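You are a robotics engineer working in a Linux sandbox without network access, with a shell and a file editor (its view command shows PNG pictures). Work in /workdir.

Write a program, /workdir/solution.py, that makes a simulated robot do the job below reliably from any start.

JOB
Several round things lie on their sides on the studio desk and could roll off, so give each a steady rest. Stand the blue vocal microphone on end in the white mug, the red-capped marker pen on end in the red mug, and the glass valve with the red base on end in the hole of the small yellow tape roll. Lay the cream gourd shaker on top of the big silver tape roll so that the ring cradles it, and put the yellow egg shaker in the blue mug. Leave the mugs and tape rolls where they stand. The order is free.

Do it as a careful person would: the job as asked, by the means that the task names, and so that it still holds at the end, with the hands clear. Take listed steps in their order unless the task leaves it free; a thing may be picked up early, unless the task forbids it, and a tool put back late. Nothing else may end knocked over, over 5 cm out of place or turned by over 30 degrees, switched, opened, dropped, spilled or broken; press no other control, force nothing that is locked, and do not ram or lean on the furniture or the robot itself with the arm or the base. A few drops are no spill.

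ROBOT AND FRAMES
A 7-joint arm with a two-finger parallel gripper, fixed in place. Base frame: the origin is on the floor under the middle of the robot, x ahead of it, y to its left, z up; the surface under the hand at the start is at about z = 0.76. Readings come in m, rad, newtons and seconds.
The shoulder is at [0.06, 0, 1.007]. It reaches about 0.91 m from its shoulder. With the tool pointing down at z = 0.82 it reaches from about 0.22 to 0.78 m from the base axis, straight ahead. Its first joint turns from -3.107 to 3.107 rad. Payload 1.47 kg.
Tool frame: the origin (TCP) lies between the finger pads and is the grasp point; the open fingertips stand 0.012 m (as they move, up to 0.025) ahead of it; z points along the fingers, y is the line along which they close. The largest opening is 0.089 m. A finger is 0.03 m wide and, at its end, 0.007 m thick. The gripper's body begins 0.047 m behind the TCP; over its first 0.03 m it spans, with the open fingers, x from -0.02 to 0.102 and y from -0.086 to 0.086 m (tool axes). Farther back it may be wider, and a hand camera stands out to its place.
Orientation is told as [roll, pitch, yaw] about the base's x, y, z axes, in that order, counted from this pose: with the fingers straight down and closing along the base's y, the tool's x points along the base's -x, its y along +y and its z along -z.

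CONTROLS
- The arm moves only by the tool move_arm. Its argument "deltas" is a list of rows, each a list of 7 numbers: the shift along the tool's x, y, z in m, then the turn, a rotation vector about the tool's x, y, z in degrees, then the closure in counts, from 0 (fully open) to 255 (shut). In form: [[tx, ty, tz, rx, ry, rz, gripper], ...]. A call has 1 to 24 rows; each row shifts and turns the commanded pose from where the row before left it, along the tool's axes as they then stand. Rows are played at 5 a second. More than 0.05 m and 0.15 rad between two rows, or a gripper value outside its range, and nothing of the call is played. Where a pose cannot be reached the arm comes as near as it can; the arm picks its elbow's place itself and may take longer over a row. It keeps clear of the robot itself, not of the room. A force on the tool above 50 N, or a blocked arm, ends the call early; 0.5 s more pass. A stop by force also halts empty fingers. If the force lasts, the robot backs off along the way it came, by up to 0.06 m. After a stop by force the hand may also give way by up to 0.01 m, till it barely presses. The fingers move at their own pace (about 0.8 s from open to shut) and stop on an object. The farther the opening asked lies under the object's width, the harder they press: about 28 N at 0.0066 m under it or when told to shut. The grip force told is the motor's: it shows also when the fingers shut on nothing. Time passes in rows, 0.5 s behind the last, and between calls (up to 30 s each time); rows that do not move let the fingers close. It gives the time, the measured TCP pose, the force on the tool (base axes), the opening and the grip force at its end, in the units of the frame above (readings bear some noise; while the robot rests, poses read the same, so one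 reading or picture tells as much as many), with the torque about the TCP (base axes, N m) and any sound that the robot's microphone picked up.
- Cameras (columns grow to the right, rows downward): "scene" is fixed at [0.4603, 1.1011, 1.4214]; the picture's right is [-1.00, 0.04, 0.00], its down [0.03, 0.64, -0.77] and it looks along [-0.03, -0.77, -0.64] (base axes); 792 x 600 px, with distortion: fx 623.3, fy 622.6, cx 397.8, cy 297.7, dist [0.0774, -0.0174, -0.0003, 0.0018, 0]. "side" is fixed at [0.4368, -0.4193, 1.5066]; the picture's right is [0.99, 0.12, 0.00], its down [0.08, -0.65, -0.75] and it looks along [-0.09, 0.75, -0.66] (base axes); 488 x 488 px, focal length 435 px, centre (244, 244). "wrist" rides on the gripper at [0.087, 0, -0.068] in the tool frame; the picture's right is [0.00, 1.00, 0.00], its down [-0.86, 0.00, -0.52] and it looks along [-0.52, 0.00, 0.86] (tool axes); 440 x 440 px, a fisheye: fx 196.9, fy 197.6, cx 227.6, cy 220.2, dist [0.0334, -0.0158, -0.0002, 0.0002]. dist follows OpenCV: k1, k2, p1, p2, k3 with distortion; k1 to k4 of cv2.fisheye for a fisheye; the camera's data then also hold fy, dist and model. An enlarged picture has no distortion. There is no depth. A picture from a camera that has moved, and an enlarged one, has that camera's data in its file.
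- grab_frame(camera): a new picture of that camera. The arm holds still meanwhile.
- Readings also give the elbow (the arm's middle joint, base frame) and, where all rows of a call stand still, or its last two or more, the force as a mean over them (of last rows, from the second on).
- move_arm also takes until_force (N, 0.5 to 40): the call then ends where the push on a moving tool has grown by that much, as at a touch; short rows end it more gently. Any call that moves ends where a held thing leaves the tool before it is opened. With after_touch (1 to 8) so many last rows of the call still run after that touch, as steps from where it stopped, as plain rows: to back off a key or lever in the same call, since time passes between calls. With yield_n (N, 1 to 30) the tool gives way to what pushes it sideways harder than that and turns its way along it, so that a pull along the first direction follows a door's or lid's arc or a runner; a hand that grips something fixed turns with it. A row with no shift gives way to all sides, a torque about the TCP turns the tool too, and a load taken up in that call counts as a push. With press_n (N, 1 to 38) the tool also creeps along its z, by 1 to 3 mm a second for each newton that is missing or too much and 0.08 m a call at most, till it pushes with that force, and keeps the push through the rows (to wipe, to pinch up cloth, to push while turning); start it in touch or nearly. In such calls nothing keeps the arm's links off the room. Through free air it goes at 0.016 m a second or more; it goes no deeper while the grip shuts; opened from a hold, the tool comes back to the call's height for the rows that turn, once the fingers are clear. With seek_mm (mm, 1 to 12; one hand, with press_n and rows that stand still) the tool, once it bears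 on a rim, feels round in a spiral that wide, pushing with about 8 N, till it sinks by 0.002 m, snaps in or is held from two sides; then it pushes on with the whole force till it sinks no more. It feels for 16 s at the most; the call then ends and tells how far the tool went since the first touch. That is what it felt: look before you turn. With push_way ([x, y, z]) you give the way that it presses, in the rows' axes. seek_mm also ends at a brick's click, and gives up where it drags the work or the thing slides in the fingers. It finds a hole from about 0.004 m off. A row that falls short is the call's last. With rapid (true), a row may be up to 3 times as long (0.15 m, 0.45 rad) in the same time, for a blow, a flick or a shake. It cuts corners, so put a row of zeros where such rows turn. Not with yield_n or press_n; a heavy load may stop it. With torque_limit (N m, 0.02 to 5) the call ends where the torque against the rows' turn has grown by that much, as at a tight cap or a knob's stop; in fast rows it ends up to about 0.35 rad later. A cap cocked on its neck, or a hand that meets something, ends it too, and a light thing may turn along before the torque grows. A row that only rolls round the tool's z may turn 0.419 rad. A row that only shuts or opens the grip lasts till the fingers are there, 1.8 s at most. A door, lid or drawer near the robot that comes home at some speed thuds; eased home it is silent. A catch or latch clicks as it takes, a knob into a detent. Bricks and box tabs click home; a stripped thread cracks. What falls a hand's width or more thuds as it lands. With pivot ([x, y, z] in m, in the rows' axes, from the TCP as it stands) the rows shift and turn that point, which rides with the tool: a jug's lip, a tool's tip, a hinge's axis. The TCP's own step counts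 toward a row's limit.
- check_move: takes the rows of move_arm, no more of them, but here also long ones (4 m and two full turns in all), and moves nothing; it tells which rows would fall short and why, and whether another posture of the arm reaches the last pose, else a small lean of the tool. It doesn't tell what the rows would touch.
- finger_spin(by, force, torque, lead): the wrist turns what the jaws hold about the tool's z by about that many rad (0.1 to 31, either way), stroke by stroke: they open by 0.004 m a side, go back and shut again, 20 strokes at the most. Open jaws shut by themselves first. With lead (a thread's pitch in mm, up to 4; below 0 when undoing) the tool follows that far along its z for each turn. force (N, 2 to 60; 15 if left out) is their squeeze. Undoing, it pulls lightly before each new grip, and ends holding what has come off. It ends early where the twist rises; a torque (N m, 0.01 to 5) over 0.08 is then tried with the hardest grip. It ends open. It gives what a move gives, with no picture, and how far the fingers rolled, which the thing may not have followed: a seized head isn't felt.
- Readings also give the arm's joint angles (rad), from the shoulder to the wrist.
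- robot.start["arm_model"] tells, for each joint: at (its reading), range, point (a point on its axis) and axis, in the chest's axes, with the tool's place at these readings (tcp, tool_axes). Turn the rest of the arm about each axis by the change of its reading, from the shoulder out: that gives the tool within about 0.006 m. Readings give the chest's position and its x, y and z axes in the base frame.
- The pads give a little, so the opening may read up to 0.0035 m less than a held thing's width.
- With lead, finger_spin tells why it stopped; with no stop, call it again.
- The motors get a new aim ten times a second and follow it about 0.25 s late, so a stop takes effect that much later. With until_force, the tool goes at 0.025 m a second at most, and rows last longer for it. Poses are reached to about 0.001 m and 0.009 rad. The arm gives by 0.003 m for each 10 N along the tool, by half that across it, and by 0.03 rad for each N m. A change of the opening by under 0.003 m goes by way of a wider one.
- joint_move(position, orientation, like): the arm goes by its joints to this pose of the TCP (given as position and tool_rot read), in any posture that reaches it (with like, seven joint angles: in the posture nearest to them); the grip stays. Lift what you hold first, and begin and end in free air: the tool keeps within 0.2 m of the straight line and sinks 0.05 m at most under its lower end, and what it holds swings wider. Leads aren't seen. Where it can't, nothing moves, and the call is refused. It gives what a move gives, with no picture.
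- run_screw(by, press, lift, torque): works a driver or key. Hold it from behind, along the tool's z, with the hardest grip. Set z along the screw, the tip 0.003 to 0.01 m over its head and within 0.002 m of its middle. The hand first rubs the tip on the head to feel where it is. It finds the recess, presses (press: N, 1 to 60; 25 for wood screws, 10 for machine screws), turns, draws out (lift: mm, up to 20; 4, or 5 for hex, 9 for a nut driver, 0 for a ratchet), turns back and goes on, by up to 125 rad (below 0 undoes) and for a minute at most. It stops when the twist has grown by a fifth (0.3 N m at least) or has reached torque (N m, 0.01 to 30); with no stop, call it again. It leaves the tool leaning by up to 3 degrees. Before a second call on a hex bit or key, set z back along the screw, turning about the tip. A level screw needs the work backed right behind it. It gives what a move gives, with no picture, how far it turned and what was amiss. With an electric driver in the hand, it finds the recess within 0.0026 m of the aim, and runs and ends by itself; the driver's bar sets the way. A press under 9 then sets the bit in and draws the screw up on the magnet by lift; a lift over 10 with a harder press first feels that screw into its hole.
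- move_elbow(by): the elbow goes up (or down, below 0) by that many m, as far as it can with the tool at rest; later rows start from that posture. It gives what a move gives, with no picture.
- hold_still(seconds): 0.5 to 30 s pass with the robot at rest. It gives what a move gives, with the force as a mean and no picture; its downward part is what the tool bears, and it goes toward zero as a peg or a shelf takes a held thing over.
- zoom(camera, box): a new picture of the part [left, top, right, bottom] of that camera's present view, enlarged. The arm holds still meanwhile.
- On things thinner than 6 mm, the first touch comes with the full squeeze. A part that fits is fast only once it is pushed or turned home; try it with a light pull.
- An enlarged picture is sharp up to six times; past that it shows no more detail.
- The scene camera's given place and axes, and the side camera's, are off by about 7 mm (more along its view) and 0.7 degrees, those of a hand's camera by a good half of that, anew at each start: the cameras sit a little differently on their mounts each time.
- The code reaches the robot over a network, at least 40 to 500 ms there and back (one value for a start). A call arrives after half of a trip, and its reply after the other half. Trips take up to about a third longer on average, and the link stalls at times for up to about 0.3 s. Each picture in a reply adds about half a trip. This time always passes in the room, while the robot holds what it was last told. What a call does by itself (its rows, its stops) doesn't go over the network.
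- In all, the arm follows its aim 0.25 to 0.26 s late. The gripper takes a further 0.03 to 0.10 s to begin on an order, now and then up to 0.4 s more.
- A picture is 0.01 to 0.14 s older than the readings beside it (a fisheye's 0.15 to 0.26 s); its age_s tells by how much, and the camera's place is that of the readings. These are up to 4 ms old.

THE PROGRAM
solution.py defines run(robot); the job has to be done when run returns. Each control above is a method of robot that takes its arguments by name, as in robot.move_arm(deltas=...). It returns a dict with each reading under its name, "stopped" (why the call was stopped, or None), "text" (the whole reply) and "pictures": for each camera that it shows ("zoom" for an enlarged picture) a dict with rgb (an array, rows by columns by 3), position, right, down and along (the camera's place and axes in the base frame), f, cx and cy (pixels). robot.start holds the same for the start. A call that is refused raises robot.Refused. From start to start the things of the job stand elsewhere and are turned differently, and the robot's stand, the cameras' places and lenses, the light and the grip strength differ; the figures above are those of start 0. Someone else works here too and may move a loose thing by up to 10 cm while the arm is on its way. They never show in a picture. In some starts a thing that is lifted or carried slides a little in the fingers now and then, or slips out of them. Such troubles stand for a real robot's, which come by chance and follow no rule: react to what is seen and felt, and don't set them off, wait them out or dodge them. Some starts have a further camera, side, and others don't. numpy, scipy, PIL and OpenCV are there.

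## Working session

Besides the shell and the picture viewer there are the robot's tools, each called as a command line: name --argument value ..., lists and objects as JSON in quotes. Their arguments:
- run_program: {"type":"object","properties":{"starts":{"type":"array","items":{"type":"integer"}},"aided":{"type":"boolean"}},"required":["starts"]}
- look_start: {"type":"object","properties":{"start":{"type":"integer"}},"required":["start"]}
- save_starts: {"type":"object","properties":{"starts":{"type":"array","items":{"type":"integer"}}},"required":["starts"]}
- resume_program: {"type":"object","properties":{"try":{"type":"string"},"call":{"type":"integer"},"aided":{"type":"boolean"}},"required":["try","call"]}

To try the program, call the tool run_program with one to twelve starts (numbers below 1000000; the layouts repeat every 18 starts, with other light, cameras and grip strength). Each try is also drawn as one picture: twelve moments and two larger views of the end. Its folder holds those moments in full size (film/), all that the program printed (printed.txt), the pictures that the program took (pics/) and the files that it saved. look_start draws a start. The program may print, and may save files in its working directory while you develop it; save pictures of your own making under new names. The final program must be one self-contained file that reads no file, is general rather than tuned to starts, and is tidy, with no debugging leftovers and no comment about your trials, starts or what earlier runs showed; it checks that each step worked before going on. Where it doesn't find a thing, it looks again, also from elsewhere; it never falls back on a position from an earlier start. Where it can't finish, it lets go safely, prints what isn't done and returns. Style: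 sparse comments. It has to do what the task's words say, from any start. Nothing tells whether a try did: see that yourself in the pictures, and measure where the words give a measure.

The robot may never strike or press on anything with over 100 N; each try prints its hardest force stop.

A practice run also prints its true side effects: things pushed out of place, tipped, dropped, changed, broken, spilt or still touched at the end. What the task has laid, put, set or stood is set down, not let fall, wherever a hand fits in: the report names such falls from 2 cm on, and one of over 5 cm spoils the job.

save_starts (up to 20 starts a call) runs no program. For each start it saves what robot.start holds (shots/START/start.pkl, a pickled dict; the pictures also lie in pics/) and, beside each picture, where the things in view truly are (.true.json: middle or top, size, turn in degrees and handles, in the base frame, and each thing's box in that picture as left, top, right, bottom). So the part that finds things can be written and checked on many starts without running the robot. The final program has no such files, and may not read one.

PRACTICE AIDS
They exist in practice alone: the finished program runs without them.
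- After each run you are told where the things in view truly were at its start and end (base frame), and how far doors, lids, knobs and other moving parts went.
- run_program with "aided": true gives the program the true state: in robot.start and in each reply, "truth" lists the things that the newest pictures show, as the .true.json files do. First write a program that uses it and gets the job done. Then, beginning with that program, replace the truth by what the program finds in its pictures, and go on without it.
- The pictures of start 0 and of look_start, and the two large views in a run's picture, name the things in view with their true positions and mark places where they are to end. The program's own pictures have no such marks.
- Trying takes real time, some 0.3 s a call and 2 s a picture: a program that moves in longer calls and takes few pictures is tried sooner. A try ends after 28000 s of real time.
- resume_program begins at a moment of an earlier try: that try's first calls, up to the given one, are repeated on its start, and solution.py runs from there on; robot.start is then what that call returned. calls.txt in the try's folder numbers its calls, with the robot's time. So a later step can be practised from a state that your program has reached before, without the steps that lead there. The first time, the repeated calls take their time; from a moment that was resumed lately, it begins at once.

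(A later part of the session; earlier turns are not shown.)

run_program --starts '[203,73,164,165,166,168,169,170,171,172,173,174]' --aided true

```text
start 203: the program ran to its end; ended at 324 s after 191 calls; force stops 0; side effects: none; picture: runs/032_start203/film.png
truly, at the start (base frame, m): gourd shaker middle [0.648, -0.502, 0.795], turned -107.0 degrees; duct tape middle [0.463, -0.317, 0.784], turned 39.0 degrees; egg shaker middle [0.358, 0.125, 0.781], turned -111.0 degrees; mug middle [0.818, -0.022, 0.807], turned 0.0 degrees; marker pen middle [0.58, 0.043, 0.769], turned 144.0 degrees; mug middle [0.373, -0.146, 0.807], turned 24.0 degrees; vocal microphone middle [0.719, -0.159, 0.784], turned 121.0 degrees; mug middle [0.78, -0.38, 0.807], turned -90.0 degrees; amplifier valve middle [0.501, -0.105, 0.775], turned 161.0 degrees; insulating tape middle [0.6, -0.302, 0.769], turned 180.0 degrees; right gooseneck lamp switch middle [0.415, -0.579, 0.789], turned to 38.0 degrees (shut 0.0, open 38.0)
truly, at the end (base frame, m): gourd shaker middle [0.462, -0.321, 0.843], turned 168.0 degrees; duct tape middle [0.463, -0.317, 0.784], turned 39.0 degrees; egg shaker middle [0.804, -0.024, 0.789], turned -94.0 degrees; mug middle [0.818, -0.023, 0.807], turned 0.0 degrees; marker pen middle [0.353, -0.154, 0.834], turned -117.0 degrees; mug middle [0.373, -0.146, 0.807], turned 24.0 degrees; vocal microphone middle [0.779, -0.363, 0.872], turned 26.0 degrees; mug middle [0.78, -0.38, 0.807], turned -90.0 degrees; amplifier valve middle [0.599, -0.301, 0.807], turned -7.0 degrees; insulating tape middle [0.6, -0.302, 0.769], turned 180.0 degrees
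truly, parts that move: right gooseneck lamp switch turns from 0 (shut) to 38 (open) degrees: 38 at the start, 38 to 38 on the way, 38 at the end; transport remote save button slides from 0 (shut) to 4 (open) mm: -0 at the start, -0 to -0 on the way, -0 at the end; transport remote record button slides from 0 (shut) to 4 (open) mm: -0 at the start, -0 to -0 on the way, -0 at the end; transport remote tempo knob turns from 0 (shut) to 270 (open) degrees: 180 at the start, 180 to 180 on the way, 180 at the end; transport remote play button slides from 0 (shut) to 4 (open) mm: -0 at the start, -0 to -0 on the way, -0 at the end; keyboard c six key turns from 0 (shut) to 2 (open) degrees: -0 at the start, -0 to -0 on the way, -0 at the end; keyboard b five key turns from 0 (shut) to 2 (open) degrees: -0 at the start, -0 to -0 on the way, -0 at the end; keyboard a five key turns from 0 (shut) to 2 (open) degrees: -0 at the start, -0 to -0 on the way, -0 at the end
REFUSED joint_move it found no way there; nothing moved
REFUSED joint_move it found no way there; nothing moved
All five things are at rest.
wall 418s cpu 61s calls 191 rss 227MB

start 73: the program ran to its end; ended at 365 s after 199 calls; force stops 0; side effects: none; picture: runs/032_start73/film.png
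truly, at the start (base frame, m): gourd shaker middle [0.829, 0.068, 0.795], turned 115.0 degrees; duct tape middle [0.515, 0.04, 0.784], turned 134.0 degrees; egg shaker middle [0.307, 0.34, 0.781], turned -97.0 degrees; mug middle [0.549, 0.608, 0.807], turned 45.0 degrees; marker pen middle [0.322, 0.463, 0.769], turned -21.0 degrees; mug middle [0.364, 0.19, 0.807], turned 21.0 degrees; vocal microphone middle [0.573, 0.421, 0.784], turned -128.0 degrees; mug middle [0.765, 0.305, 0.807], turned 20.0 degrees; amplifier valve middle [0.423, 0.321, 0.775], turned 126.0 degrees; insulating tape middle [0.593, 0.256, 0.769], turned -135.0 degrees
truly, at the end (base frame, m): gourd shaker middle [0.514, 0.04, 0.843], turned 84.0 degrees; duct tape middle [0.515, 0.04, 0.784], turned 134.0 degrees; egg shaker middle [0.529, 0.601, 0.789], turned 127.0 degrees; mug middle [0.547, 0.605, 0.807], turned 46.0 degrees; marker pen middle [0.346, 0.184, 0.834], turned -104.0 degrees; mug middle [0.364, 0.19, 0.807], turned 21.0 degrees; vocal microphone middle [0.745, 0.302, 0.872], turned 54.0 degrees; mug middle [0.765, 0.305, 0.807], turned 20.0 degrees; amplifier valve middle [0.591, 0.257, 0.807], turned 30.0 degrees; insulating tape middle [0.592, 0.256, 0.769], turned -135.0 degrees
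truly, parts that move: transport remote save button slides from 0 (shut) to 4 (open) mm: -0 at the start, -0 to -0 on the way, -0 at the end; transport remote record button slides from 0 (shut) to 4 (open) mm: -0 at the start, -0 to -0 on the way, -0 at the end; transport remote tempo knob turns from 0 (shut) to 270 (open) degrees: 180 at the start, 180 to 180 on the way, 180 at the end; transport remote play button slides from 0 (shut) to 4 (open) mm: -0 at the start, -0 to -0 on the way, -0 at the end; transport remote stop button slides from 0 (shut) to 4 (open) mm: -0 at the start, -0 to -0 on the way, -0 at the end; keyboard c six key turns from 0 (shut) to 2 (open) degrees: -0 at the start, -0 to -0 on the way, -0 at the end; keyboard b five key turns from 0 (shut) to 2 (open) degrees: -0 at the start, -0 to -0 on the way, -0 at the end; keyboard a sharp five key turns from 0 (shut) to 2 (open) degrees: -0 at the start, -0 to -0 on the way, -0 at the end
Trouble: the fingers missed the egg
All five things are at rest.
wall 440s cpu 66s calls 199 rss 230MB

start 164: the program ran to its end; ended at 317 s after 205 calls; force stops 0; side effects: none; picture: runs/032_start164/film.png
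truly, at the start (base frame, m): gourd shaker middle [0.385, -0.373, 0.795], turned -82.0 degrees; duct tape middle [0.416, -0.181, 0.784], turned -96.0 degrees; egg shaker middle [0.523, 0.133, 0.781], turned -67.0 degrees; mug middle [0.873, 0.17, 0.807], turned 0.0 degrees; marker pen middle [0.741, 0.177, 0.769], turned 135.0 degrees; mug middle [0.432, 0.011, 0.807], turned -156.0 degrees; vocal microphone middle [0.811, 0.023, 0.784], turned -105.0 degrees; mug middle [0.773, -0.241, 0.807], turned 157.0 degrees; amplifier valve middle [0.407, 0.162, 0.775], turned 163.0 degrees; insulating tape middle [0.652, -0.089, 0.769], turned -167.0 degrees
truly, at the end (base frame, m): gourd shaker middle [0.417, -0.183, 0.842], turned -59.0 degrees; duct tape middle [0.416, -0.181, 0.784], turned -96.0 degrees; egg shaker middle [0.856, 0.172, 0.788], turned -78.0 degrees; mug middle [0.873, 0.17, 0.807], turned -1.0 degrees; marker pen middle [0.449, 0.016, 0.834], turned 162.0 degrees; mug middle [0.432, 0.011, 0.807], turned -156.0 degrees; vocal microphone middle [0.793, -0.249, 0.872], turned 21.0 degrees; mug middle [0.773, -0.241, 0.807], turned 157.0 degrees; amplifier valve middle [0.652, -0.092, 0.807], turned 5.0 degrees; insulating tape middle [0.652, -0.09, 0.769], turned -167.0 degrees
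truly, parts that move: right gooseneck lamp switch turns from 0 (shut) to 38 (open) degrees: 38 at the start, 38 to 38 on the way, 38 at the end; keyboard c six key turns from 0 (shut) to 2 (open) degrees: -0 at the start, -0 to -0 on the way, -0 at the end; keyboard b five key turns from 0 (shut) to 2 (open) degrees: -0 at the start, -0 to -0 on the way, -0 at the end; keyboard a five key turns from 0 (shut) to 2 (open) degrees: -0 at the start, -0 to -0 on the way, -0 at the end; keyboard a sharp five key turns from 0 (shut) to 2 (open) degrees: -0 at the start, -0 to -0 on the way, -0 at the end; keyboard g five key turns from 0 (shut) to 2 (open) degrees: -0 at the start, -0 to -0 on the way, -0 at the end; transport remote save button slides from 0 (shut) to 4 (open) mm: -0 at the start, -0 to -0 on the way, -0 at the end; transport remote record button slides from 0 (shut) to 4 (open) mm: -0 at the start, -0 to -0 on the way, -0 at the end
Trouble: the held thing left the tool; the commanded pose is now the measured one
All five things are at rest.
wall 425s cpu 73s calls 205 rss 230MB

start 165: the program ran to its end; ended at 333 s after 210 calls; force stops 0; side effects: none; picture: runs/032_start165/film.png
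truly, at the start (base frame, m): gourd shaker middle [0.781, 0.052, 0.795], turned -49.0 degrees; duct tape middle [0.427, 0.079, 0.784], turned 13.0 degrees; egg shaker middle [0.196, 0.316, 0.781], turned -39.0 degrees; mug middle [0.478, 0.592, 0.807], turned -49.0 degrees; marker pen middle [0.414, 0.516, 0.769], turned 106.0 degrees; mug middle [0.326, 0.173, 0.807], turned 46.0 degrees; vocal microphone middle [0.617, 0.458, 0.784], turned -26.0 degrees; mug middle [0.742, 0.24, 0.807], turned 42.0 degrees; amplifier valve middle [0.39, 0.361, 0.775], turned 86.0 degrees; insulating tape middle [0.573, 0.275, 0.769], turned -135.0 degrees
truly, at the end (base frame, m): gourd shaker middle [0.424, 0.072, 0.841], turned -98.0 degrees; duct tape middle [0.427, 0.079, 0.784], turned 13.0 degrees; egg shaker middle [0.475, 0.602, 0.789], turned -22.0 degrees; mug middle [0.478, 0.592, 0.807], turned -49.0 degrees; marker pen middle [0.314, 0.155, 0.834], turned -124.0 degrees; mug middle [0.326, 0.173, 0.807], turned 46.0 degrees; vocal microphone middle [0.728, 0.226, 0.872], turned 42.0 degrees; mug middle [0.742, 0.24, 0.807], turned 42.0 degrees; amplifier valve middle [0.574, 0.275, 0.807], turned 30.0 degrees; insulating tape middle [0.573, 0.275, 0.769], turned -135.0 degrees
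truly, parts that move: keyboard c six key turns from 0 (shut) to 2 (open) degrees: -0 at the start, -0 to -0 on the way, -0 at the end; transport remote save button slides from 0 (shut) to 4 (open) mm: -0 at the start, -0 to -0 on the way, -0 at the end; keyboard b five key turns from 0 (shut) to 2 (open) degrees: -0 at the start, -0 to -0 on the way, -0 at the end; transport remote record button slides from 0 (shut) to 4 (open) mm: -0 at the start, -0 to -0 on the way, -0 at the end; keyboard a sharp five key turns from 0 (shut) to 2 (open) degrees: -0 at the start, -0 to -0 on the way, -0 at the end; transport remote tempo knob turns from 0 (shut) to 270 (open) degrees: 180 at the start, 180 to 180 on the way, 180 at the end; right gooseneck lamp switch turns from 0 (shut) to 38 (open) degrees: 38 at the start, 38 to 38 on the way, 38 at the end; transport remote play button slides from 0 (shut) to 4 (open) mm: -0 at the start, -0 to -0 on the way, -0 at the end
Trouble: the valve slipped out
All five things are at rest.
wall 423s cpu 65s calls 210 rss 231MB

start 166: the program ran to its end; ended at 431 s after 285 calls; force stops 0; side effects: none; picture: runs/032_start166/film.png
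truly, at the start (base frame, m): gourd shaker middle [0.779, -0.021, 0.795], turned 88.0 degrees; duct tape middle [0.609, 0.047, 0.784], turned 67.0 degrees; egg shaker middle [0.42, 0.194, 0.781], turned -29.0 degrees; mug middle [0.33, 0.396, 0.807], turned 90.0 degrees; marker pen middle [0.273, 0.23, 0.769], turned 91.0 degrees; mug middle [0.452, -0.11, 0.807], turned -172.0 degrees; vocal microphone middle [0.526, 0.312, 0.784], turned -113.0 degrees; mug middle [0.745, 0.345, 0.807], turned -43.0 degrees; amplifier valve middle [0.451, 0.063, 0.775], turned -157.0 degrees; insulating tape middle [0.61, 0.178, 0.769], turned -90.0 degrees; computer mouse middle [0.435, 0.513, 0.777], turned -95.0 degrees
truly, at the end (base frame, m): gourd shaker middle [0.611, 0.047, 0.843], turned 96.0 degrees; duct tape middle [0.609, 0.047, 0.784], turned 67.0 degrees; egg shaker middle [0.323, 0.378, 0.788], turned 2.0 degrees; mug middle [0.33, 0.396, 0.807], turned 90.0 degrees; marker pen middle [0.469, -0.107, 0.834], turned -56.0 degrees; mug middle [0.452, -0.11, 0.807], turned -172.0 degrees; vocal microphone middle [0.731, 0.357, 0.872], turned 150.0 degrees; mug middle [0.745, 0.345, 0.807], turned -43.0 degrees; amplifier valve middle [0.609, 0.179, 0.807], turned 54.0 degrees; insulating tape middle [0.609, 0.178, 0.769], turned -90.0 degrees
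truly, parts that move: keyboard c six key turns from 0 (shut) to 2 (open) degrees: -0 at the start, -0 to -0 on the way, -0 at the end; keyboard b five key turns from 0 (shut) to 2 (open) degrees: -0 at the start, -0 to -0 on the way, -0 at the end; keyboard a five key turns from 0 (shut) to 2 (open) degrees: -0 at the start, -0 to -0 on the way, -0 at the end; keyboard a sharp five key turns from 0 (shut) to 2 (open) degrees: -0 at the start, -0 to -0 on the way, -0 at the end; keyboard g five key turns from 0 (shut) to 2 (open) degrees: -0 at the start, -0 to -0 on the way, -0 at the end; transport remote save button slides from 0 (shut) to 4 (open) mm: -0 at the start, -0 to -0 on the way, -0 at the end; transport remote record button slides from 0 (shut) to 4 (open) mm: -0 at the start, -0 to -0 on the way, -0 at the end; right gooseneck lamp switch turns from 0 (shut) to 38 (open) degrees: 38 at the start, 38 to 38 on the way, 38 at the end
Trouble: the microphone is not to be seen
All five things are at rest.
wall 507s cpu 93s calls 285 rss 238MB

start 168: the program ran to its end; ended at 281 s after 181 calls; force stops 0; side effects: none; picture: runs/032_start168/film.png
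truly, at the start (base frame, m): gourd shaker middle [0.783, 0.087, 0.795], turned -135.0 degrees; duct tape middle [0.409, 0.192, 0.784], turned -46.0 degrees; egg shaker middle [0.217, 0.351, 0.781], turned -87.0 degrees; mug middle [0.55, 0.655, 0.807], turned 92.0 degrees; marker pen middle [0.404, 0.55, 0.769], turned 123.0 degrees; mug middle [0.295, 0.295, 0.807], turned -135.0 degrees; vocal microphone middle [0.583, 0.527, 0.784], turned -45.0 degrees; mug middle [0.745, 0.281, 0.807], turned 113.0 degrees; amplifier valve middle [0.244, 0.426, 0.775], turned -140.0 degrees; insulating tape middle [0.573, 0.337, 0.769], turned 0.0 degrees; right gooseneck lamp switch middle [0.668, -0.081, 0.789], turned to 38.0 degrees (shut 0.0, open 38.0)
truly, at the end (base frame, m): gourd shaker middle [0.408, 0.193, 0.843], turned -108.0 degrees; duct tape middle [0.409, 0.193, 0.784], turned -46.0 degrees; egg shaker middle [0.548, 0.643, 0.788], turned 117.0 degrees; mug middle [0.55, 0.654, 0.807], turned 92.0 degrees; marker pen middle [0.308, 0.31, 0.834], turned -178.0 degrees; mug middle [0.295, 0.295, 0.807], turned -135.0 degrees; vocal microphone middle [0.757, 0.263, 0.872], turned 64.0 degrees; mug middle [0.745, 0.281, 0.807], turned 113.0 degrees; amplifier valve middle [0.572, 0.339, 0.807], turned 46.0 degrees; insulating tape middle [0.573, 0.338, 0.769], turned 0.0 degrees
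truly, parts that move: right gooseneck lamp switch turns from 0 (shut) to 38 (open) degrees: 38 at the start, 38 to 38 on the way, 38 at the end; desk writing board slides from 0 (shut) to 320 (open) mm: 0 at the start, 0 to 0 on the way, 0 at the end; keyboard c six key turns from 0 (shut) to 2 (open) degrees: -0 at the start, -0 to -0 on the way, -0 at the end; keyboard b five key turns from 0 (shut) to 2 (open) degrees: -0 at the start, -0 to -0 on the way, -0 at the end; keyboard a five key turns from 0 (shut) to 2 (open) degrees: -0 at the start, -0 to -0 on the way, -0 at the end; keyboard a sharp five key turns from 0 (shut) to 2 (open) degrees: -0 at the start, -0 to -0 on the way, -0 at the end; transport remote save button slides from 0 (shut) to 4 (open) mm: -0 at the start, -0 to -0 on the way, -0 at the end; transport remote record button slides from 0 (shut) to 4 (open) mm: -0 at the start, -0 to -0 on the way, -0 at the end
All five things are at rest.
wall 370s cpu 52s calls 181 rss 232MB

start 169: the program ran to its end; ended at 342 s after 219 calls; force stops 0; side effects: none; picture: runs/032_start169/film.png
truly, at the start (base frame, m): gourd shaker middle [0.88, 0.125, 0.795], turned -47.0 degrees; duct tape middle [0.451, 0.18, 0.784], turned 142.0 degrees; egg shaker middle [0.321, 0.443, 0.781], turned -153.0 degrees; mug middle [0.554, 0.61, 0.807], turned -53.0 degrees; marker pen middle [0.438, 0.451, 0.769], turned 51.0 degrees; mug middle [0.317, 0.246, 0.807], turned -135.0 degrees; vocal microphone middle [0.605, 0.478, 0.784], turned -45.0 degrees; mug middle [0.766, 0.359, 0.807], turned -45.0 degrees; amplifier valve middle [0.42, 0.326, 0.775], turned -70.0 degrees; insulating tape middle [0.56, 0.291, 0.769],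 turned -149.0 degrees
truly, at the end (base frame, m): gourd shaker middle [0.452, 0.178, 0.843], turned -133.0 degrees; duct tape middle [0.451, 0.179, 0.784], turned 142.0 degrees; egg shaker middle [0.546, 0.622, 0.788], turned 115.0 degrees; mug middle [0.555, 0.61, 0.807], turned -53.0 degrees; marker pen middle [0.327, 0.261, 0.834], turned -54.0 degrees; mug middle [0.317, 0.246, 0.807], turned -135.0 degrees; vocal microphone middle [0.749, 0.373, 0.872], turned 66.0 degrees; mug middle [0.766, 0.359, 0.807], turned -45.0 degrees; amplifier valve middle [0.559, 0.292, 0.807], turned 46.0 degrees; insulating tape middle [0.559, 0.291, 0.769], turned -149.0 degrees
truly, parts that move: transport remote save button slides from 0 (shut) to 4 (open) mm: -0 at the start, -0 to -0 on the way, -0 at the end; transport remote record button slides from 0 (shut) to 4 (open) mm: -0 at the start, -0 to -0 on the way, -0 at the end; transport remote tempo knob turns from 0 (shut) to 270 (open) degrees: 180 at the start, 180 to 180 on the way, 180 at the end; transport remote play button slides from 0 (shut) to 4 (open) mm: -0 at the start, -0 to -0 on the way, -0 at the end; transport remote stop button slides from 0 (shut) to 4 (open) mm: -0 at the start, -0 to -0 on the way, -0 at the end; keyboard c six key turns from 0 (shut) to 2 (open) degrees: -0 at the start, -0 to -0 on the way, -0 at the end; keyboard b five key turns from 0 (shut) to 2 (open) degrees: -0 at the start, -0 to -0 on the way, -0 at the end; keyboard a five key turns from 0 (shut) to 2 (open) degrees: -0 at the start, -0 to -0 on the way, -0 at the end
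Trouble: the fingers missed the valve
All five things are at rest.
wall 442s cpu 69s calls 219 rss 230MB

start 170: the program ran to its end; ended at 344 s after 192 calls; force stops 0; side effects: none; picture: runs/032_start170/film.png
truly, at the start (base frame, m): gourd shaker middle [0.436, -0.443, 0.795], turned -122.0 degrees; duct tape middle [0.46, -0.261, 0.784], turned -108.0 degrees; egg shaker middle [0.354, 0.052, 0.781], turned -69.0 degrees; mug middle [0.818, 0.114, 0.807], turned 0.0 degrees; marker pen middle [0.595, 0.078, 0.769], turned -69.0 degrees; mug middle [0.347, -0.091, 0.807], turned 6.0 degrees; vocal microphone middle [0.755, -0.096, 0.784], turned 167.0 degrees; mug middle [0.759, -0.385, 0.807], turned 36.0 degrees; amplifier valve middle [0.501, 0.003, 0.775], turned -42.0 degrees; insulating tape middle [0.594, -0.212, 0.769], turned -12.0 degrees
truly, at the end (base frame, m): gourd shaker middle [0.462, -0.261, 0.843], turned -132.0 degrees; duct tape middle [0.46, -0.261, 0.784], turned -108.0 degrees; egg shaker middle [0.798, 0.105, 0.788], turned -65.0 degrees; mug middle [0.818, 0.114, 0.807], turned -1.0 degrees; marker pen middle [0.329, -0.092, 0.834], turned -164.0 degrees; mug middle [0.347, -0.091, 0.807], turned 6.0 degrees; vocal microphone middle [0.746, -0.397, 0.872], turned 27.0 degrees; mug middle [0.759, -0.385, 0.807], turned 36.0 degrees; amplifier valve middle [0.595, -0.212, 0.807], turned -5.0 degrees; insulating tape middle [0.594, -0.212, 0.769], turned -12.0 degrees
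truly, parts that move: right gooseneck lamp switch turns from 0 (shut) to 38 (open) degrees: 38 at the start, 38 to 38 on the way, 38 at the end; desk writing board slides from 0 (shut) to 320 (open) mm: 0 at the start, 0 to 0 on the way, 0 at the end; transport remote save button slides from 0 (shut) to 4 (open) mm: -0 at the start, -0 to -0 on the way, -0 at the end; transport remote record button slides from 0 (shut) to 4 (open) mm: -0 at the start, -0 to -0 on the way, -0 at the end; transport remote tempo knob turns from 0 (shut) to 270 (open) degrees: 180 at the start, 180 to 180 on the way, 180 at the end; transport remote play button slides from 0 (shut) to 4 (open) mm: -0 at the start, -0 to -0 on the way, -0 at the end; keyboard c six key turns from 0 (shut) to 2 (open) degrees: -0 at the start, -0 to -0 on the way, -0 at the end; keyboard b five key turns from 0 (shut) to 2 (open) degrees: -0 at the start, -0 to -0 on the way, -0 at the end
REFUSED joint_move it found no way there; nothing moved
All five things are at rest.
wall 448s cpu 64s calls 192 rss 232MB

start 171: the program ran to its end; ended at 325 s after 177 calls; force stops 0; side effects: none; picture: runs/032_start171/film.png
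truly, at the start (base frame, m): gourd shaker middle [0.475, 0.133, 0.795], turned 13.0 degrees; duct tape middle [0.567, -0.024, 0.784], turned 138.0 degrees; egg shaker middle [0.27, 0.502, 0.781], turned 89.0 degrees; mug middle [0.542, 0.614, 0.807], turned 45.0 degrees; marker pen middle [0.368, 0.577, 0.769], turned 155.0 degrees; mug middle [0.365, 0.228, 0.807], turned 56.0 degrees; vocal microphone middle [0.629, 0.456, 0.784], turned -148.0 degrees; mug middle [0.769, 0.313, 0.807], turned 78.0 degrees; amplifier valve middle [0.395, 0.396, 0.775], turned -180.0 degrees; insulating tape middle [0.586, 0.262, 0.769], turned -135.0 degrees
truly, at the end (base frame, m): gourd shaker middle [0.567, -0.022, 0.843], turned -131.0 degrees; duct tape middle [0.567, -0.024, 0.784], turned 138.0 degrees; egg shaker middle [0.529, 0.611, 0.788], turned 124.0 degrees; mug middle [0.542, 0.614, 0.807], turned 45.0 degrees; marker pen middle [0.354, 0.214, 0.834], turned -116.0 degrees; mug middle [0.365, 0.228, 0.807], turned 56.0 degrees; vocal microphone middle [0.763, 0.298, 0.872], turned 70.0 degrees; mug middle [0.769, 0.313, 0.807], turned 78.0 degrees; amplifier valve middle [0.586, 0.262, 0.807], turned 30.0 degrees; insulating tape middle [0.586, 0.262, 0.769], turned -135.0 degrees
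truly, parts that move: transport remote save button slides from 0 (shut) to 4 (open) mm: -0 at the start, -0 to -0 on the way, -0 at the end; keyboard c six key turns from 0 (shut) to 2 (open) degrees: -0 at the start, -0 to -0 on the way, -0 at the end; transport remote record button slides from 0 (shut) to 4 (open) mm: -0 at the start, -0 to -0 on the way, -0 at the end; keyboard b five key turns from 0 (shut) to 2 (open) degrees: -0 at the start, -0 to -0 on the way, -0 at the end; transport remote play button slides from 0 (shut) to 4 (open) mm: -0 at the start, -0 to -0 on the way, -0 at the end; transport remote tempo knob turns from 0 (shut) to 270 (open) degrees: 180 at the start, 180 to 180 on the way, 180 at the end; right gooseneck lamp switch turns from 0 (shut) to 38 (open) degrees: 38 at the start, 38 to 38 on the way, 38 at the end; transport remote stop button slides from 0 (shut) to 4 (open) mm: -0 at the start, -0 to -0 on the way, -0 at the end
REFUSED joint_move it found no way there; nothing moved
All five things are at rest.
wall 426s cpu 59s calls 177 rss 230MB

start 172: the program ran to its end; ended at 270 s after 192 calls; force stops 0; side effects: none; picture: runs/032_start172/film.png
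truly, at the start (base frame, m): gourd shaker middle [0.634, 0.025, 0.795], turned -158.0 degrees; duct tape middle [0.45, 0.126, 0.784], turned -28.0 degrees; egg shaker middle [0.234, 0.473, 0.781], turned -135.0 degrees; mug middle [0.509, 0.694, 0.807], turned 156.0 degrees; marker pen middle [0.356, 0.557, 0.769], turned -108.0 degrees; mug middle [0.253, 0.324, 0.807], turned -68.0 degrees; vocal microphone middle [0.653, 0.547, 0.784], turned -154.0 degrees; mug middle [0.74, 0.363, 0.807], turned 167.0 degrees; amplifier valve middle [0.43, 0.4, 0.775], turned 6.0 degrees; insulating tape middle [0.556, 0.333, 0.769], turned -101.0 degrees
truly, at the end (base frame, m): gourd shaker middle [0.45, 0.125, 0.843], turned -120.0 degrees; duct tape middle [0.45, 0.126, 0.784], turned -28.0 degrees; egg shaker middle [0.52, 0.684, 0.793], turned 141.0 degrees; mug middle [0.506, 0.692, 0.807], turned 154.0 degrees; marker pen middle [0.245, 0.339, 0.834], turned 172.0 degrees; mug middle [0.253, 0.324, 0.807], turned -68.0 degrees; vocal microphone middle [0.758, 0.359, 0.872], turned 90.0 degrees; mug middle [0.74, 0.363, 0.807], turned 167.0 degrees; amplifier valve middle [0.558, 0.333, 0.807], turned 54.0 degrees; insulating tape middle [0.556, 0.333, 0.769], turned -101.0 degrees
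truly, parts that move: desk writing board slides from 0 (shut) to 320 (open) mm: 0 at the start, 0 to 0 on the way, 0 at the end; keyboard c six key turns from 0 (shut) to 2 (open) degrees: -0 at the start, -0 to -0 on the way, -0 at the end; keyboard b five key turns from 0 (shut) to 2 (open) degrees: -0 at the start, -0 to -0 on the way, -0 at the end; transport remote save button slides from 0 (shut) to 4 (open) mm: -0 at the start, -0 to -0 on the way, -0 at the end; transport remote record button slides from 0 (shut) to 4 (open) mm: -0 at the start, -0 to -0 on the way, -0 at the end; transport remote tempo knob turns from 0 (shut) to 270 (open) degrees: 180 at the start, 180 to 180 on the way, 180 at the end; right gooseneck lamp switch turns from 0 (shut) to 38 (open) degrees: 38 at the start, 38 to 38 on the way, 38 at the end; transport remote play button slides from 0 (shut) to 4 (open) mm: -0 at the start, -0 to -0 on the way, -0 at the end
All five things are at rest.
wall 373s cpu 55s calls 192 rss 235MB

start 173: the program ran to its end; ended at 261 s after 184 calls; force stops 0; side effects: none; picture: runs/032_start173/film.png
truly, at the start (base frame, m): gourd shaker middle [0.774, 0.053, 0.795], turned -176.0 degrees; duct tape middle [0.474, 0.03, 0.784], turned 16.0 degrees; egg shaker middle [0.157, 0.46, 0.781], turned -148.0 degrees; mug middle [0.492, 0.665, 0.807], turned 45.0 degrees; marker pen middle [0.37, 0.648, 0.769], turned -135.0 degrees; mug middle [0.339, 0.253, 0.807], turned -12.0 degrees; vocal microphone middle [0.496, 0.518, 0.784], turned -62.0 degrees; mug middle [0.703, 0.38, 0.807], turned 167.0 degrees; amplifier valve middle [0.247, 0.367, 0.775], turned 139.0 degrees; insulating tape middle [0.525, 0.367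, 0.769], turned 44.0 degrees
truly, at the end (base frame, m): gourd shaker middle [0.473, 0.032, 0.842], turned 106.0 degrees; duct tape middle [0.474, 0.03, 0.784], turned 16.0 degrees; egg shaker middle [0.474, 0.658, 0.788], turned 150.0 degrees; mug middle [0.492, 0.665, 0.807], turned 45.0 degrees; marker pen middle [0.32, 0.255, 0.834], turned -54.0 degrees; mug middle [0.339, 0.253, 0.807], turned -12.0 degrees; vocal microphone middle [0.721, 0.373, 0.872], turned 66.0 degrees; mug middle [0.703, 0.38, 0.807], turned 167.0 degrees; amplifier valve middle [0.526, 0.366, 0.807], turned 42.0 degrees; insulating tape middle [0.525, 0.366, 0.769], turned 44.0 degrees
truly, parts that move: desk writing board slides from 0 (shut) to 320 (open) mm: 0 at the start, 0 to 0 on the way, 0 at the end; keyboard c six key turns from 0 (shut) to 2 (open) degrees: -0 at the start, -0 to -0 on the way, -0 at the end; keyboard b five key turns from 0 (shut) to 2 (open) degrees: -0 at the start, -0 to -0 on the way, -0 at the end; transport remote save button slides from 0 (shut) to 4 (open) mm: -0 at the start, -0 to -0 on the way, -0 at the end; keyboard a five key turns from 0 (shut) to 2 (open) degrees: -0 at the start, -0 to -0 on the way, -0 at the end; transport remote record button slides from 0 (shut) to 4 (open) mm: -0 at the start, -0 to -0 on the way, -0 at the end; transport remote tempo knob turns from 0 (shut) to 270 (open) degrees: 180 at the start, 180 to 180 on the way, 180 at the end; transport remote play button slides from 0 (shut) to 4 (open) mm: -0 at the start, -0 to -0 on the way, -0 at the end
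All five things are at rest.
wall 367s cpu 56s calls 184 rss 231MB

start 174: the program ran to its end; ended at 264 s after 181 calls; force stops 0; side effects: none; picture: runs/032_start174/film.png
truly, at the start (base frame, m): gourd shaker middle [0.677, 0.158, 0.795], turned 51.0 degrees; duct tape middle [0.412, 0.158, 0.784], turned -98.0 degrees; egg shaker middle [0.078, 0.465, 0.781], turned 170.0 degrees; mug middle [0.49, 0.667, 0.807], turned 45.0 degrees; marker pen middle [0.256, 0.563, 0.769], turned -69.0 degrees; mug middle [0.27, 0.228, 0.807], turned -125.0 degrees; vocal microphone middle [0.525, 0.476, 0.784], turned -131.0 degrees; mug middle [0.716, 0.377, 0.807], turned -75.0 degrees; amplifier valve middle [0.406, 0.397, 0.775], turned 152.0 degrees; insulating tape middle [0.534, 0.315, 0.769], turned -135.0 degrees
truly, at the end (base frame, m): gourd shaker middle [0.407, 0.16, 0.842], turned -1.0 degrees; duct tape middle [0.412, 0.158, 0.784], turned -98.0 degrees; egg shaker middle [0.473, 0.656, 0.788], turned 132.0 degrees; mug middle [0.487, 0.664, 0.807], turned 43.0 degrees; marker pen middle [0.278, 0.241, 0.834], turned -80.0 degrees; mug middle [0.27, 0.228, 0.807], turned -125.0 degrees; vocal microphone middle [0.708, 0.396, 0.872], turned 66.0 degrees; mug middle [0.716, 0.377, 0.807], turned -75.0 degrees; amplifier valve middle [0.533, 0.315, 0.807], turned 31.0 degrees; insulating tape middle [0.534, 0.315, 0.769], turned -135.0 degrees
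truly, parts that move: transport remote save button slides from 0 (shut) to 4 (open) mm: -0 at the start, -0 to -0 on the way, -0 at the end; transport remote record button slides from 0 (shut) to 4 (open) mm: -0 at the start, -0 to -0 on the way, -0 at the end; keyboard c six key turns from 0 (shut) to 2 (open) degrees: -0 at the start, -0 to -0 on the way, -0 at the end; transport remote tempo knob turns from 0 (shut) to 270 (open) degrees: 180 at the start, 180 to 180 on the way, 180 at the end; transport remote play button slides from 0 (shut) to 4 (open) mm: -0 at the start, -0 to -0 on the way, -0 at the end; transport remote stop button slides from 0 (shut) to 4 (open) mm: -0 at the start, -0 to -0 on the way, -0 at the end; keyboard b five key turns from 0 (shut) to 2 (open) degrees: -0 at the start, -0 to -0 on the way, -0 at the end; keyboard a five key turns from 0 (shut) to 2 (open) degrees: -0 at the start, -0 to -0 on the way, -0 at the end
All five things are at rest.
wall 394s cpu 60s calls 181 rss 231MB
```

```bash
cd /workdir && ls runs | tail -15 && cat runs/032_start166/dbg.txt | head -80
```

```text
031_start167
031_start185
031_start203
032_start164
032_start165
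032_start166
032_start168
032_start169
032_start170
032_start171
032_start172
032_start173
032_start174
032_start203
032_start73
 10   12.2s cpu   1 find red mug n3 True 0.50 at [465.0, -102.0] err[-6.0, 5.0, 0.0]
 10   12.2s cpu   2 find blue mug n3 True 0.41 at [329.0, 372.0] err[-1.0, -5.0, 0.0]
 10   12.2s cpu   2 find silver roll n3 True 0.59 at [606.0, 50.0] err[-3.0, 3.0, 0.0]
 10   12.2s cpu   3 find yellow roll n3 True 0.52 at [604.0, 176.0] err[-6.0, -2.0, 1.0]
 10   12.2s cpu   4 find white mug n3 True 0.58 at [728.0, 351.0] err[-3.0, -7.0, 0.0]
 10   12.2s cpu   6 find blue mug n4 True 0.55 at [328.0, 377.0] err[-2.0, -0.0, 0.0]
 10   12.2s cpu   7 find microphone n4 True 0.82 at [524.0, 312.0] err[-2.0, 0.0, -3.0] yaw 157/157 elev 3/tilt0 z[0.759, 0.808]
 10   12.2s cpu   9 find gourd n4 True 0.62 at [777.0, -19.0] err[-2.0, 2.0, 0.0] yaw 90/88 elev -0/tilt0 z[0.76, 0.83]
 10   12.2s cpu  10 find egg n4 True 0.88 at [420.0, 193.0] err[0.0, -1.0, 0.0] yaw -119/-119 elev 0/tilt0 z[0.76, 0.803]
 10   12.2s cpu  11 find pen n4 True 0.80 at [271.0, 229.0] err[-2.0, -1.0, 0.0] yaw 90/91 elev 0/tilt0 z[0.76, 0.778]
 10   12.2s cpu  12 find valve n4 True 0.69 at [451.0, 62.0] err[0.0, -1.0, 0.0] yaw 113/113 elev -0/tilt0 z[0.76, 0.791]
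 16   34.3s cpu  15 survey {'scene': [4.4, 0.9, -4.6, -4.2, 9.1, -1.8], 'wrist': [-0.4, -2.4, -11.0, -1.6, -1.7, -1.7]} lamp [995.0, -35.0] 
    red mug 0.58; silver roll 0.61; yellow roll 0.67; white mug 0.65; blue mug 0.63; microphone 0.82; gourd 0.62; egg 0.88; pen 0.80; valve 0.69 handles [(-172, -172.0), (-44, -43.0), (88, 90.0)]
 18   41.2s cpu  17 choose egg final cost0.0 tilt0 pitch-0 s-4 w68 [0.5, -0.0, 0.0, 2.4, -0.0, 0.8, -0.6]
 21   42.4s cpu  17 find egg n2 True 0.83 at [420.0, 193.0] err[0.0, -1.0, 0.0] yaw -120/-119 elev -0/tilt0 z[0.76, 0.803]
 25   51.2s cpu  17 picked egg w44.7 [-3.9, 0.0, 14.4]
 29   56.3s cpu  18 carry placings cost0.0 tilt0 to go [1.0, -1.0, -1.0] w44.7 [1.0, 0.0, 0.0, 2.1, -0.0, 1.0, -0.5]
 32   57.5s cpu  18 gauge egg 0.66 [0.66, 0.63] moved [-0.4, 0.3, 0.2] 0.8deg err[0.0, -1.0, 0.0] yaw -96/-95 elev 1/tilt0 z[0.885, 0.928] w44.7
 32   57.5s cpu  19 find blue mug n2 True 0.52 at [328.0, 379.0] err[-2.0, 2.0, 0.0]
 33   60.1s cpu  19 carry placings cost0.0 tilt0 to go [-0.0, 0.0, 0.0] w44.7 [1.0, 0.0, 0.0, 2.1, -0.0, 1.0, -0.5]
 35   64.6s cpu  19   stopped: stopped in row 7: the force on the tool changed by as much as was asked; the commanded pose now lies on the row's line, as far along as the tool got [0.1, -0.2, 0.7]
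 35   64.6s cpu  19 lower short 8.1 [0.1, -0.2, 0.7] stopped in row 7: the force on the tool changed by as much as was asked; the commanded pose now lies on the row's line, as far along as the tool got
 40   69.8s cpu  20 let go
 43   71.0s cpu  20 at_rest egg n2 True True 0.51 off[0.0, -2.0, 29.0] err[5.0, -0.0, 1.0] yaw -118/-88 elev -2/tilt36 z[0.758, 0.819]
 45   80.0s cpu  25 choose gourd final cost0.3 tilt8 pitch-0 s1 w89 [-0.0, 0.8, 0.0, 1.1, 0.0, 1.0, -1.6]
 48   81.2s cpu  26 find gourd n2 True 0.42 at [780.0, -23.0] err[1.0, -2.0, -0.0] yaw 91/88 elev 0/tilt0 z[0.76, 0.83]
 52   90.4s cpu  26 picked gourd w74.0 [0.0, -0.0, 3.5]
 54   93.4s cpu  26 carry placings cost0.5 tilt8 to go [-0.0, 1.0, 1.0] w73.4 [0.1, 0.3, 0.0, 2.0, 0.0, 0.7, -1.6]
 57   94.6s cpu  27 gauge gourd 0.42 [0.5, 0.1] moved [1.1, 0.3, -3.5] 1.0deg err[-0.0, -1.0, 4.0] yaw 96/95 elev 1/tilt0 z[0.839, 0.91] w73.4
 57   94.6s cpu  27 find silver roll n2 True 0.27 at [609.0, 47.0] err[-0.0, -0.0, 0.0]
 58   97.5s cpu  27 carry placings cost1.2 tilt8 to go [0.0, 1.0, 1.0] w73.4 [0.1, 0.3, 0.0, 2.0, -0.0, 0.7, -1.6]
 60  101.4s cpu  27   stopped: stopped in row 8: the force on the tool changed by as much as was asked; the commanded pose now lies on the row's line, as far along as the tool got [-0.2, -0.9, 0.0]
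 60  101.4s cpu  27 lower short 6.8 [-0.2, -0.9, 0.0] stopped in row 8: the force on the tool changed by as much as was asked; the commanded pose now lies on the row's line, as far along as the tool got
 66  107.6s cpu  28 let go
 69  108.8s cpu  28 at_rest gourd n2 True True 0.36 off[1.0, 1.0, 81.0] err[-1.0, 1.0, -2.0] yaw -84/96 elev 3/tilt1 z[0.807, 0.879]
 72  125.4s cpu  36 choose pen final cost0.1 tilt0 pitch-0 s53 w42 [0.9, -0.2, 0.0, 2.6, -0.0, 0.7, 2.5]
 75  126.6s cpu  36 find pen n2 True 0.70 at [272.0, 229.0] err[-1.0, -1.0, 0.0] yaw 91/91 elev 0/tilt0 z[0.76, 0.778]
 81  136.3s cpu  36 picked pen w19.9 [52.4, 0.0, 19.5]
 84  143.6s cpu  37 carry placings cost0.5 tilt90 to go [-1.0, 0.0, -0.0] w19.9 [0.4, -0.1, 0.0, 2.7, -1.7, 1.5, -0.6]
 87  144.8s cpu  37 gauge pen 0.42 [0.45, 0.34] moved [0.4, 0.6, -0.4] 0.6deg err[1.0, 0.0, -1.0] yaw 96/13 elev 89/tilt90 z[0.875, 1.01] w19.9
 87  144.8s cpu  38 find red mug n2 True 0.49 at [470.0, -107.0] err[-1.0, -0.0, 0.0]
 88  147.3s cpu  38 carry placings cost0.5 tilt89 to go [0.0, 0.0, 0.0] w19.9 [0.4, -0.2, 0.0, 2.7, -1.7, 1.5, -0.6]
 90  155.5s cpu  38   stopped: stopped in row 15: the force on the tool changed by as much as was asked; the commanded pose now lies on the row's line, as far along as the tool got [0.3, 0.3, 0.6]
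 90  155.5s cpu  38 lower short -1.2 [0.3, 0.3, 0.6] stopped in row 15: the force on the tool changed by as much as was asked; the commanded pose now lies on the row's line, as far along as the tool got
 96  161.8s cpu  38 let go
 99  163.0s cpu  39 at_rest pen n2 True True 0.54 off[4.0, -1.0, 76.0] err[5.0, -2.0, 2.0] yaw 152/-56 elev 87/tilt90 z[0.767, 0.902]
102  173.8s cpu  43 choose microphone final cost0.0 tilt27 pitch30 s29 w56 [0.8, 0.3, 0.0, 2.1, -0.7, 0.7, 1.8]
105  175.0s cpu  44 find microphone n2 True 0.60 at [524.0, 313.0] err[-2.0, 1.0, -3.0] yaw 157/157 elev 3/tilt0 z[0.759, 0.808]
109  183.3s cpu  44 picked microphone w33.9 [18.9, -0.0, 23.9]
112  188.9s cpu  44 carry placings cost0.1 tilt60 to go [0.0, -0.0, 0.0] w33.9 [0.4, 0.5, 0.0, 1.5, 1.3, 0.6, 1.5]
115  190.1s cpu  45 gauge microphone 0.30 [0.36, 0.15] moved [1.2, -0.8, -0.8] 1.8deg err[1.0, 1.0, 1.0] yaw 63/60 elev 88/tilt87 z[0.87, 1.084] w33.9
115  190.1s cpu  45 find white mug n2 True 0.59 at [732.0, 357.0] err[1.0, -1.0, 0.0]
118  194.3s cpu  45 carry placings cost0.2 tilt62 to go [1.0, 1.0, 0.0] w33.9 [0.4, 0.5, 0.0, 1.5, 1.4, 0.6, 1.4]
120  202.4s cpu  45   stopped: stopped in row 15: the force on the tool changed by as much as was asked; the commanded pose now lies on the row's line, as far along as the tool got [-0.1, 0.4, -1.9]
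120  202.4s cpu  45 lower short 1.2 [-0.1, 0.4, -1.9] stopped in row 15: the force on the tool changed by as much as was asked; the commanded pose now lies on the row's line, as far along as the tool got
126  209.1s cpu  46 let go
129  210.3s cpu  46 at_rest microphone n2 True True 0.48 off[1.0, 4.0, 115.0] err[2.0, 4.0, 3.0] yaw -111/60 elev 87/tilt88 z[0.766, 0.979]
131  218.3s cpu  48 choose valve final cost0.0 tilt40 pitch40 s23 w55 [0.6, 0.1, 0.1, 2.4, -0.8, 1.0, 2.4]
134  219.4s cpu  49 find valve n2 True 0.65 at [452.0, 63.0] err[1.0, 0.0, 0.0] yaw 113/113 elev -0/tilt0 z[0.76, 0.791]
138  227.6s cpu  49 picked valve w31.0 [7.5, -0.0, 26.1]
141  234.5s cpu  49 carry placings cost0.1 tilt50 to go [-0.0, -0.0, -0.0] w31.0 [0.6, 0.4, -0.0, 2.1, -1.3, 0.8, -1.0]
144  235.6s cpu  49 gauge valve 0.67 [0.68, 0.66] moved [0.4, -0.3, 0.3] 0.8deg err[-1.0, -0.0, -0.0] yaw 138/-36 elev 89/tilt89 z[0.799, 0.895] w31.0
144  235.6s cpu  50 find yellow roll n2 True 0.76 at [610.0, 178.0] err[-0.0, -0.0, 0.0]
145  237.6s cpu  50 carry placings cost0.1 tilt49 to go [-1.0, -0.0, -0.0] w31.0 [0.6, 0.3, -0.0, 2.1, -1.3, 0.8, -1.0]
147  241.5s cpu  50   stopped: stopped in row 7: the force on the tool changed by as much as was asked; the commanded pose now lies on the row's line, as far along as the tool got [-0.3, 0.3, -1.3]
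147  241.5s cpu  50 lower short 6.7 [-0.3, 0.3, -1.3] stopped in row 7: the force on the tool changed by as much as was asked; the commanded pose now lies on the row's line, as far along as the tool got
148  243.4s cpu  50 feel {'press_n': 9} [-0.2, 0.0, -7.7] [-2.8, -1.9, 8.6] None
154  250.5s cpu  50 let go
161  255.0s cpu  52 at_rest valve n3 True True 0.69 off[-1.0, 1.0, 48.0] err[0.0, -0.0, 1.0] yaw 179/-36 elev 90/tilt90 z[0.76, 0.855]
165  260.9s cpu  52 find silver roll n2 True 0.33 at [609.0, 47.0] err[0.0, -0.0, 0.0]
166  260.9s cpu  53 at_rest egg n3 False False 0.25 off[-11.0, 11.0, 29.0] err[-6.0, 13.0, 1.0] yaw -81/-88 elev 0/tilt36 z[0.758, 0.819]
171  266.0s cpu  53 at_rest egg n3 True True 0.87 off[-3.0, -1.0, 26.0] err[1.0, 0.0, -2.0] yaw -89/-88 elev 0/tilt36 z[0.758, 0.819]
172  266.0s cpu  54 at_rest microphone n3 False False 0.30 off[0.0, 3.0, 114.0] err[1.0, 3.0, 2.0] yaw -120/60 elev 89/tilt88 z[0.766, 0.979]
177  271.1s cpu  55 at_rest microphone n3 False False 0.20 off[-4.0, 21.0, 115.0] err[-2.0, 21.0, 3.0] yaw -55/60 elev 86/tilt88 z[0.766, 0.979]
182  277.3s cpu  56 at_rest microphone n3 False False 0.19 off[10.0, 15.0, 113.0] err[11.0, 14.0, 1.0] yaw 167/60 elev 88/tilt88 z[0.766, 0.979]
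187  282.7s cpu  58 at_rest valve n3 True True 0.64 off[0.0, 0.0, 49.0] err[1.0, -1.0, 2.0] yaw 152/-36 elev 89/tilt90 z[0.76, 0.855]
201  303.2s cpu  61 find microphone n3 False 0.48 at [733.0, 361.0] err[2.0, 4.0, 3.0] yaw -111/60 elev 87/tilt88 z[0.766, 0.979]
201  303.2s cpu  63 examine microphone [733.0, 361.0, 875.0] False False
208  314.4s cpu  64 find microphone n3 False 0.48 at [733.0, 361.0] err[2.0, 4.0, 3.0] yaw -111/60 elev 87/tilt88 z[0.766, 0.979]
208  314.4s cpu  66 examine microphone [716.0, 341.0, 869.0] False False
```

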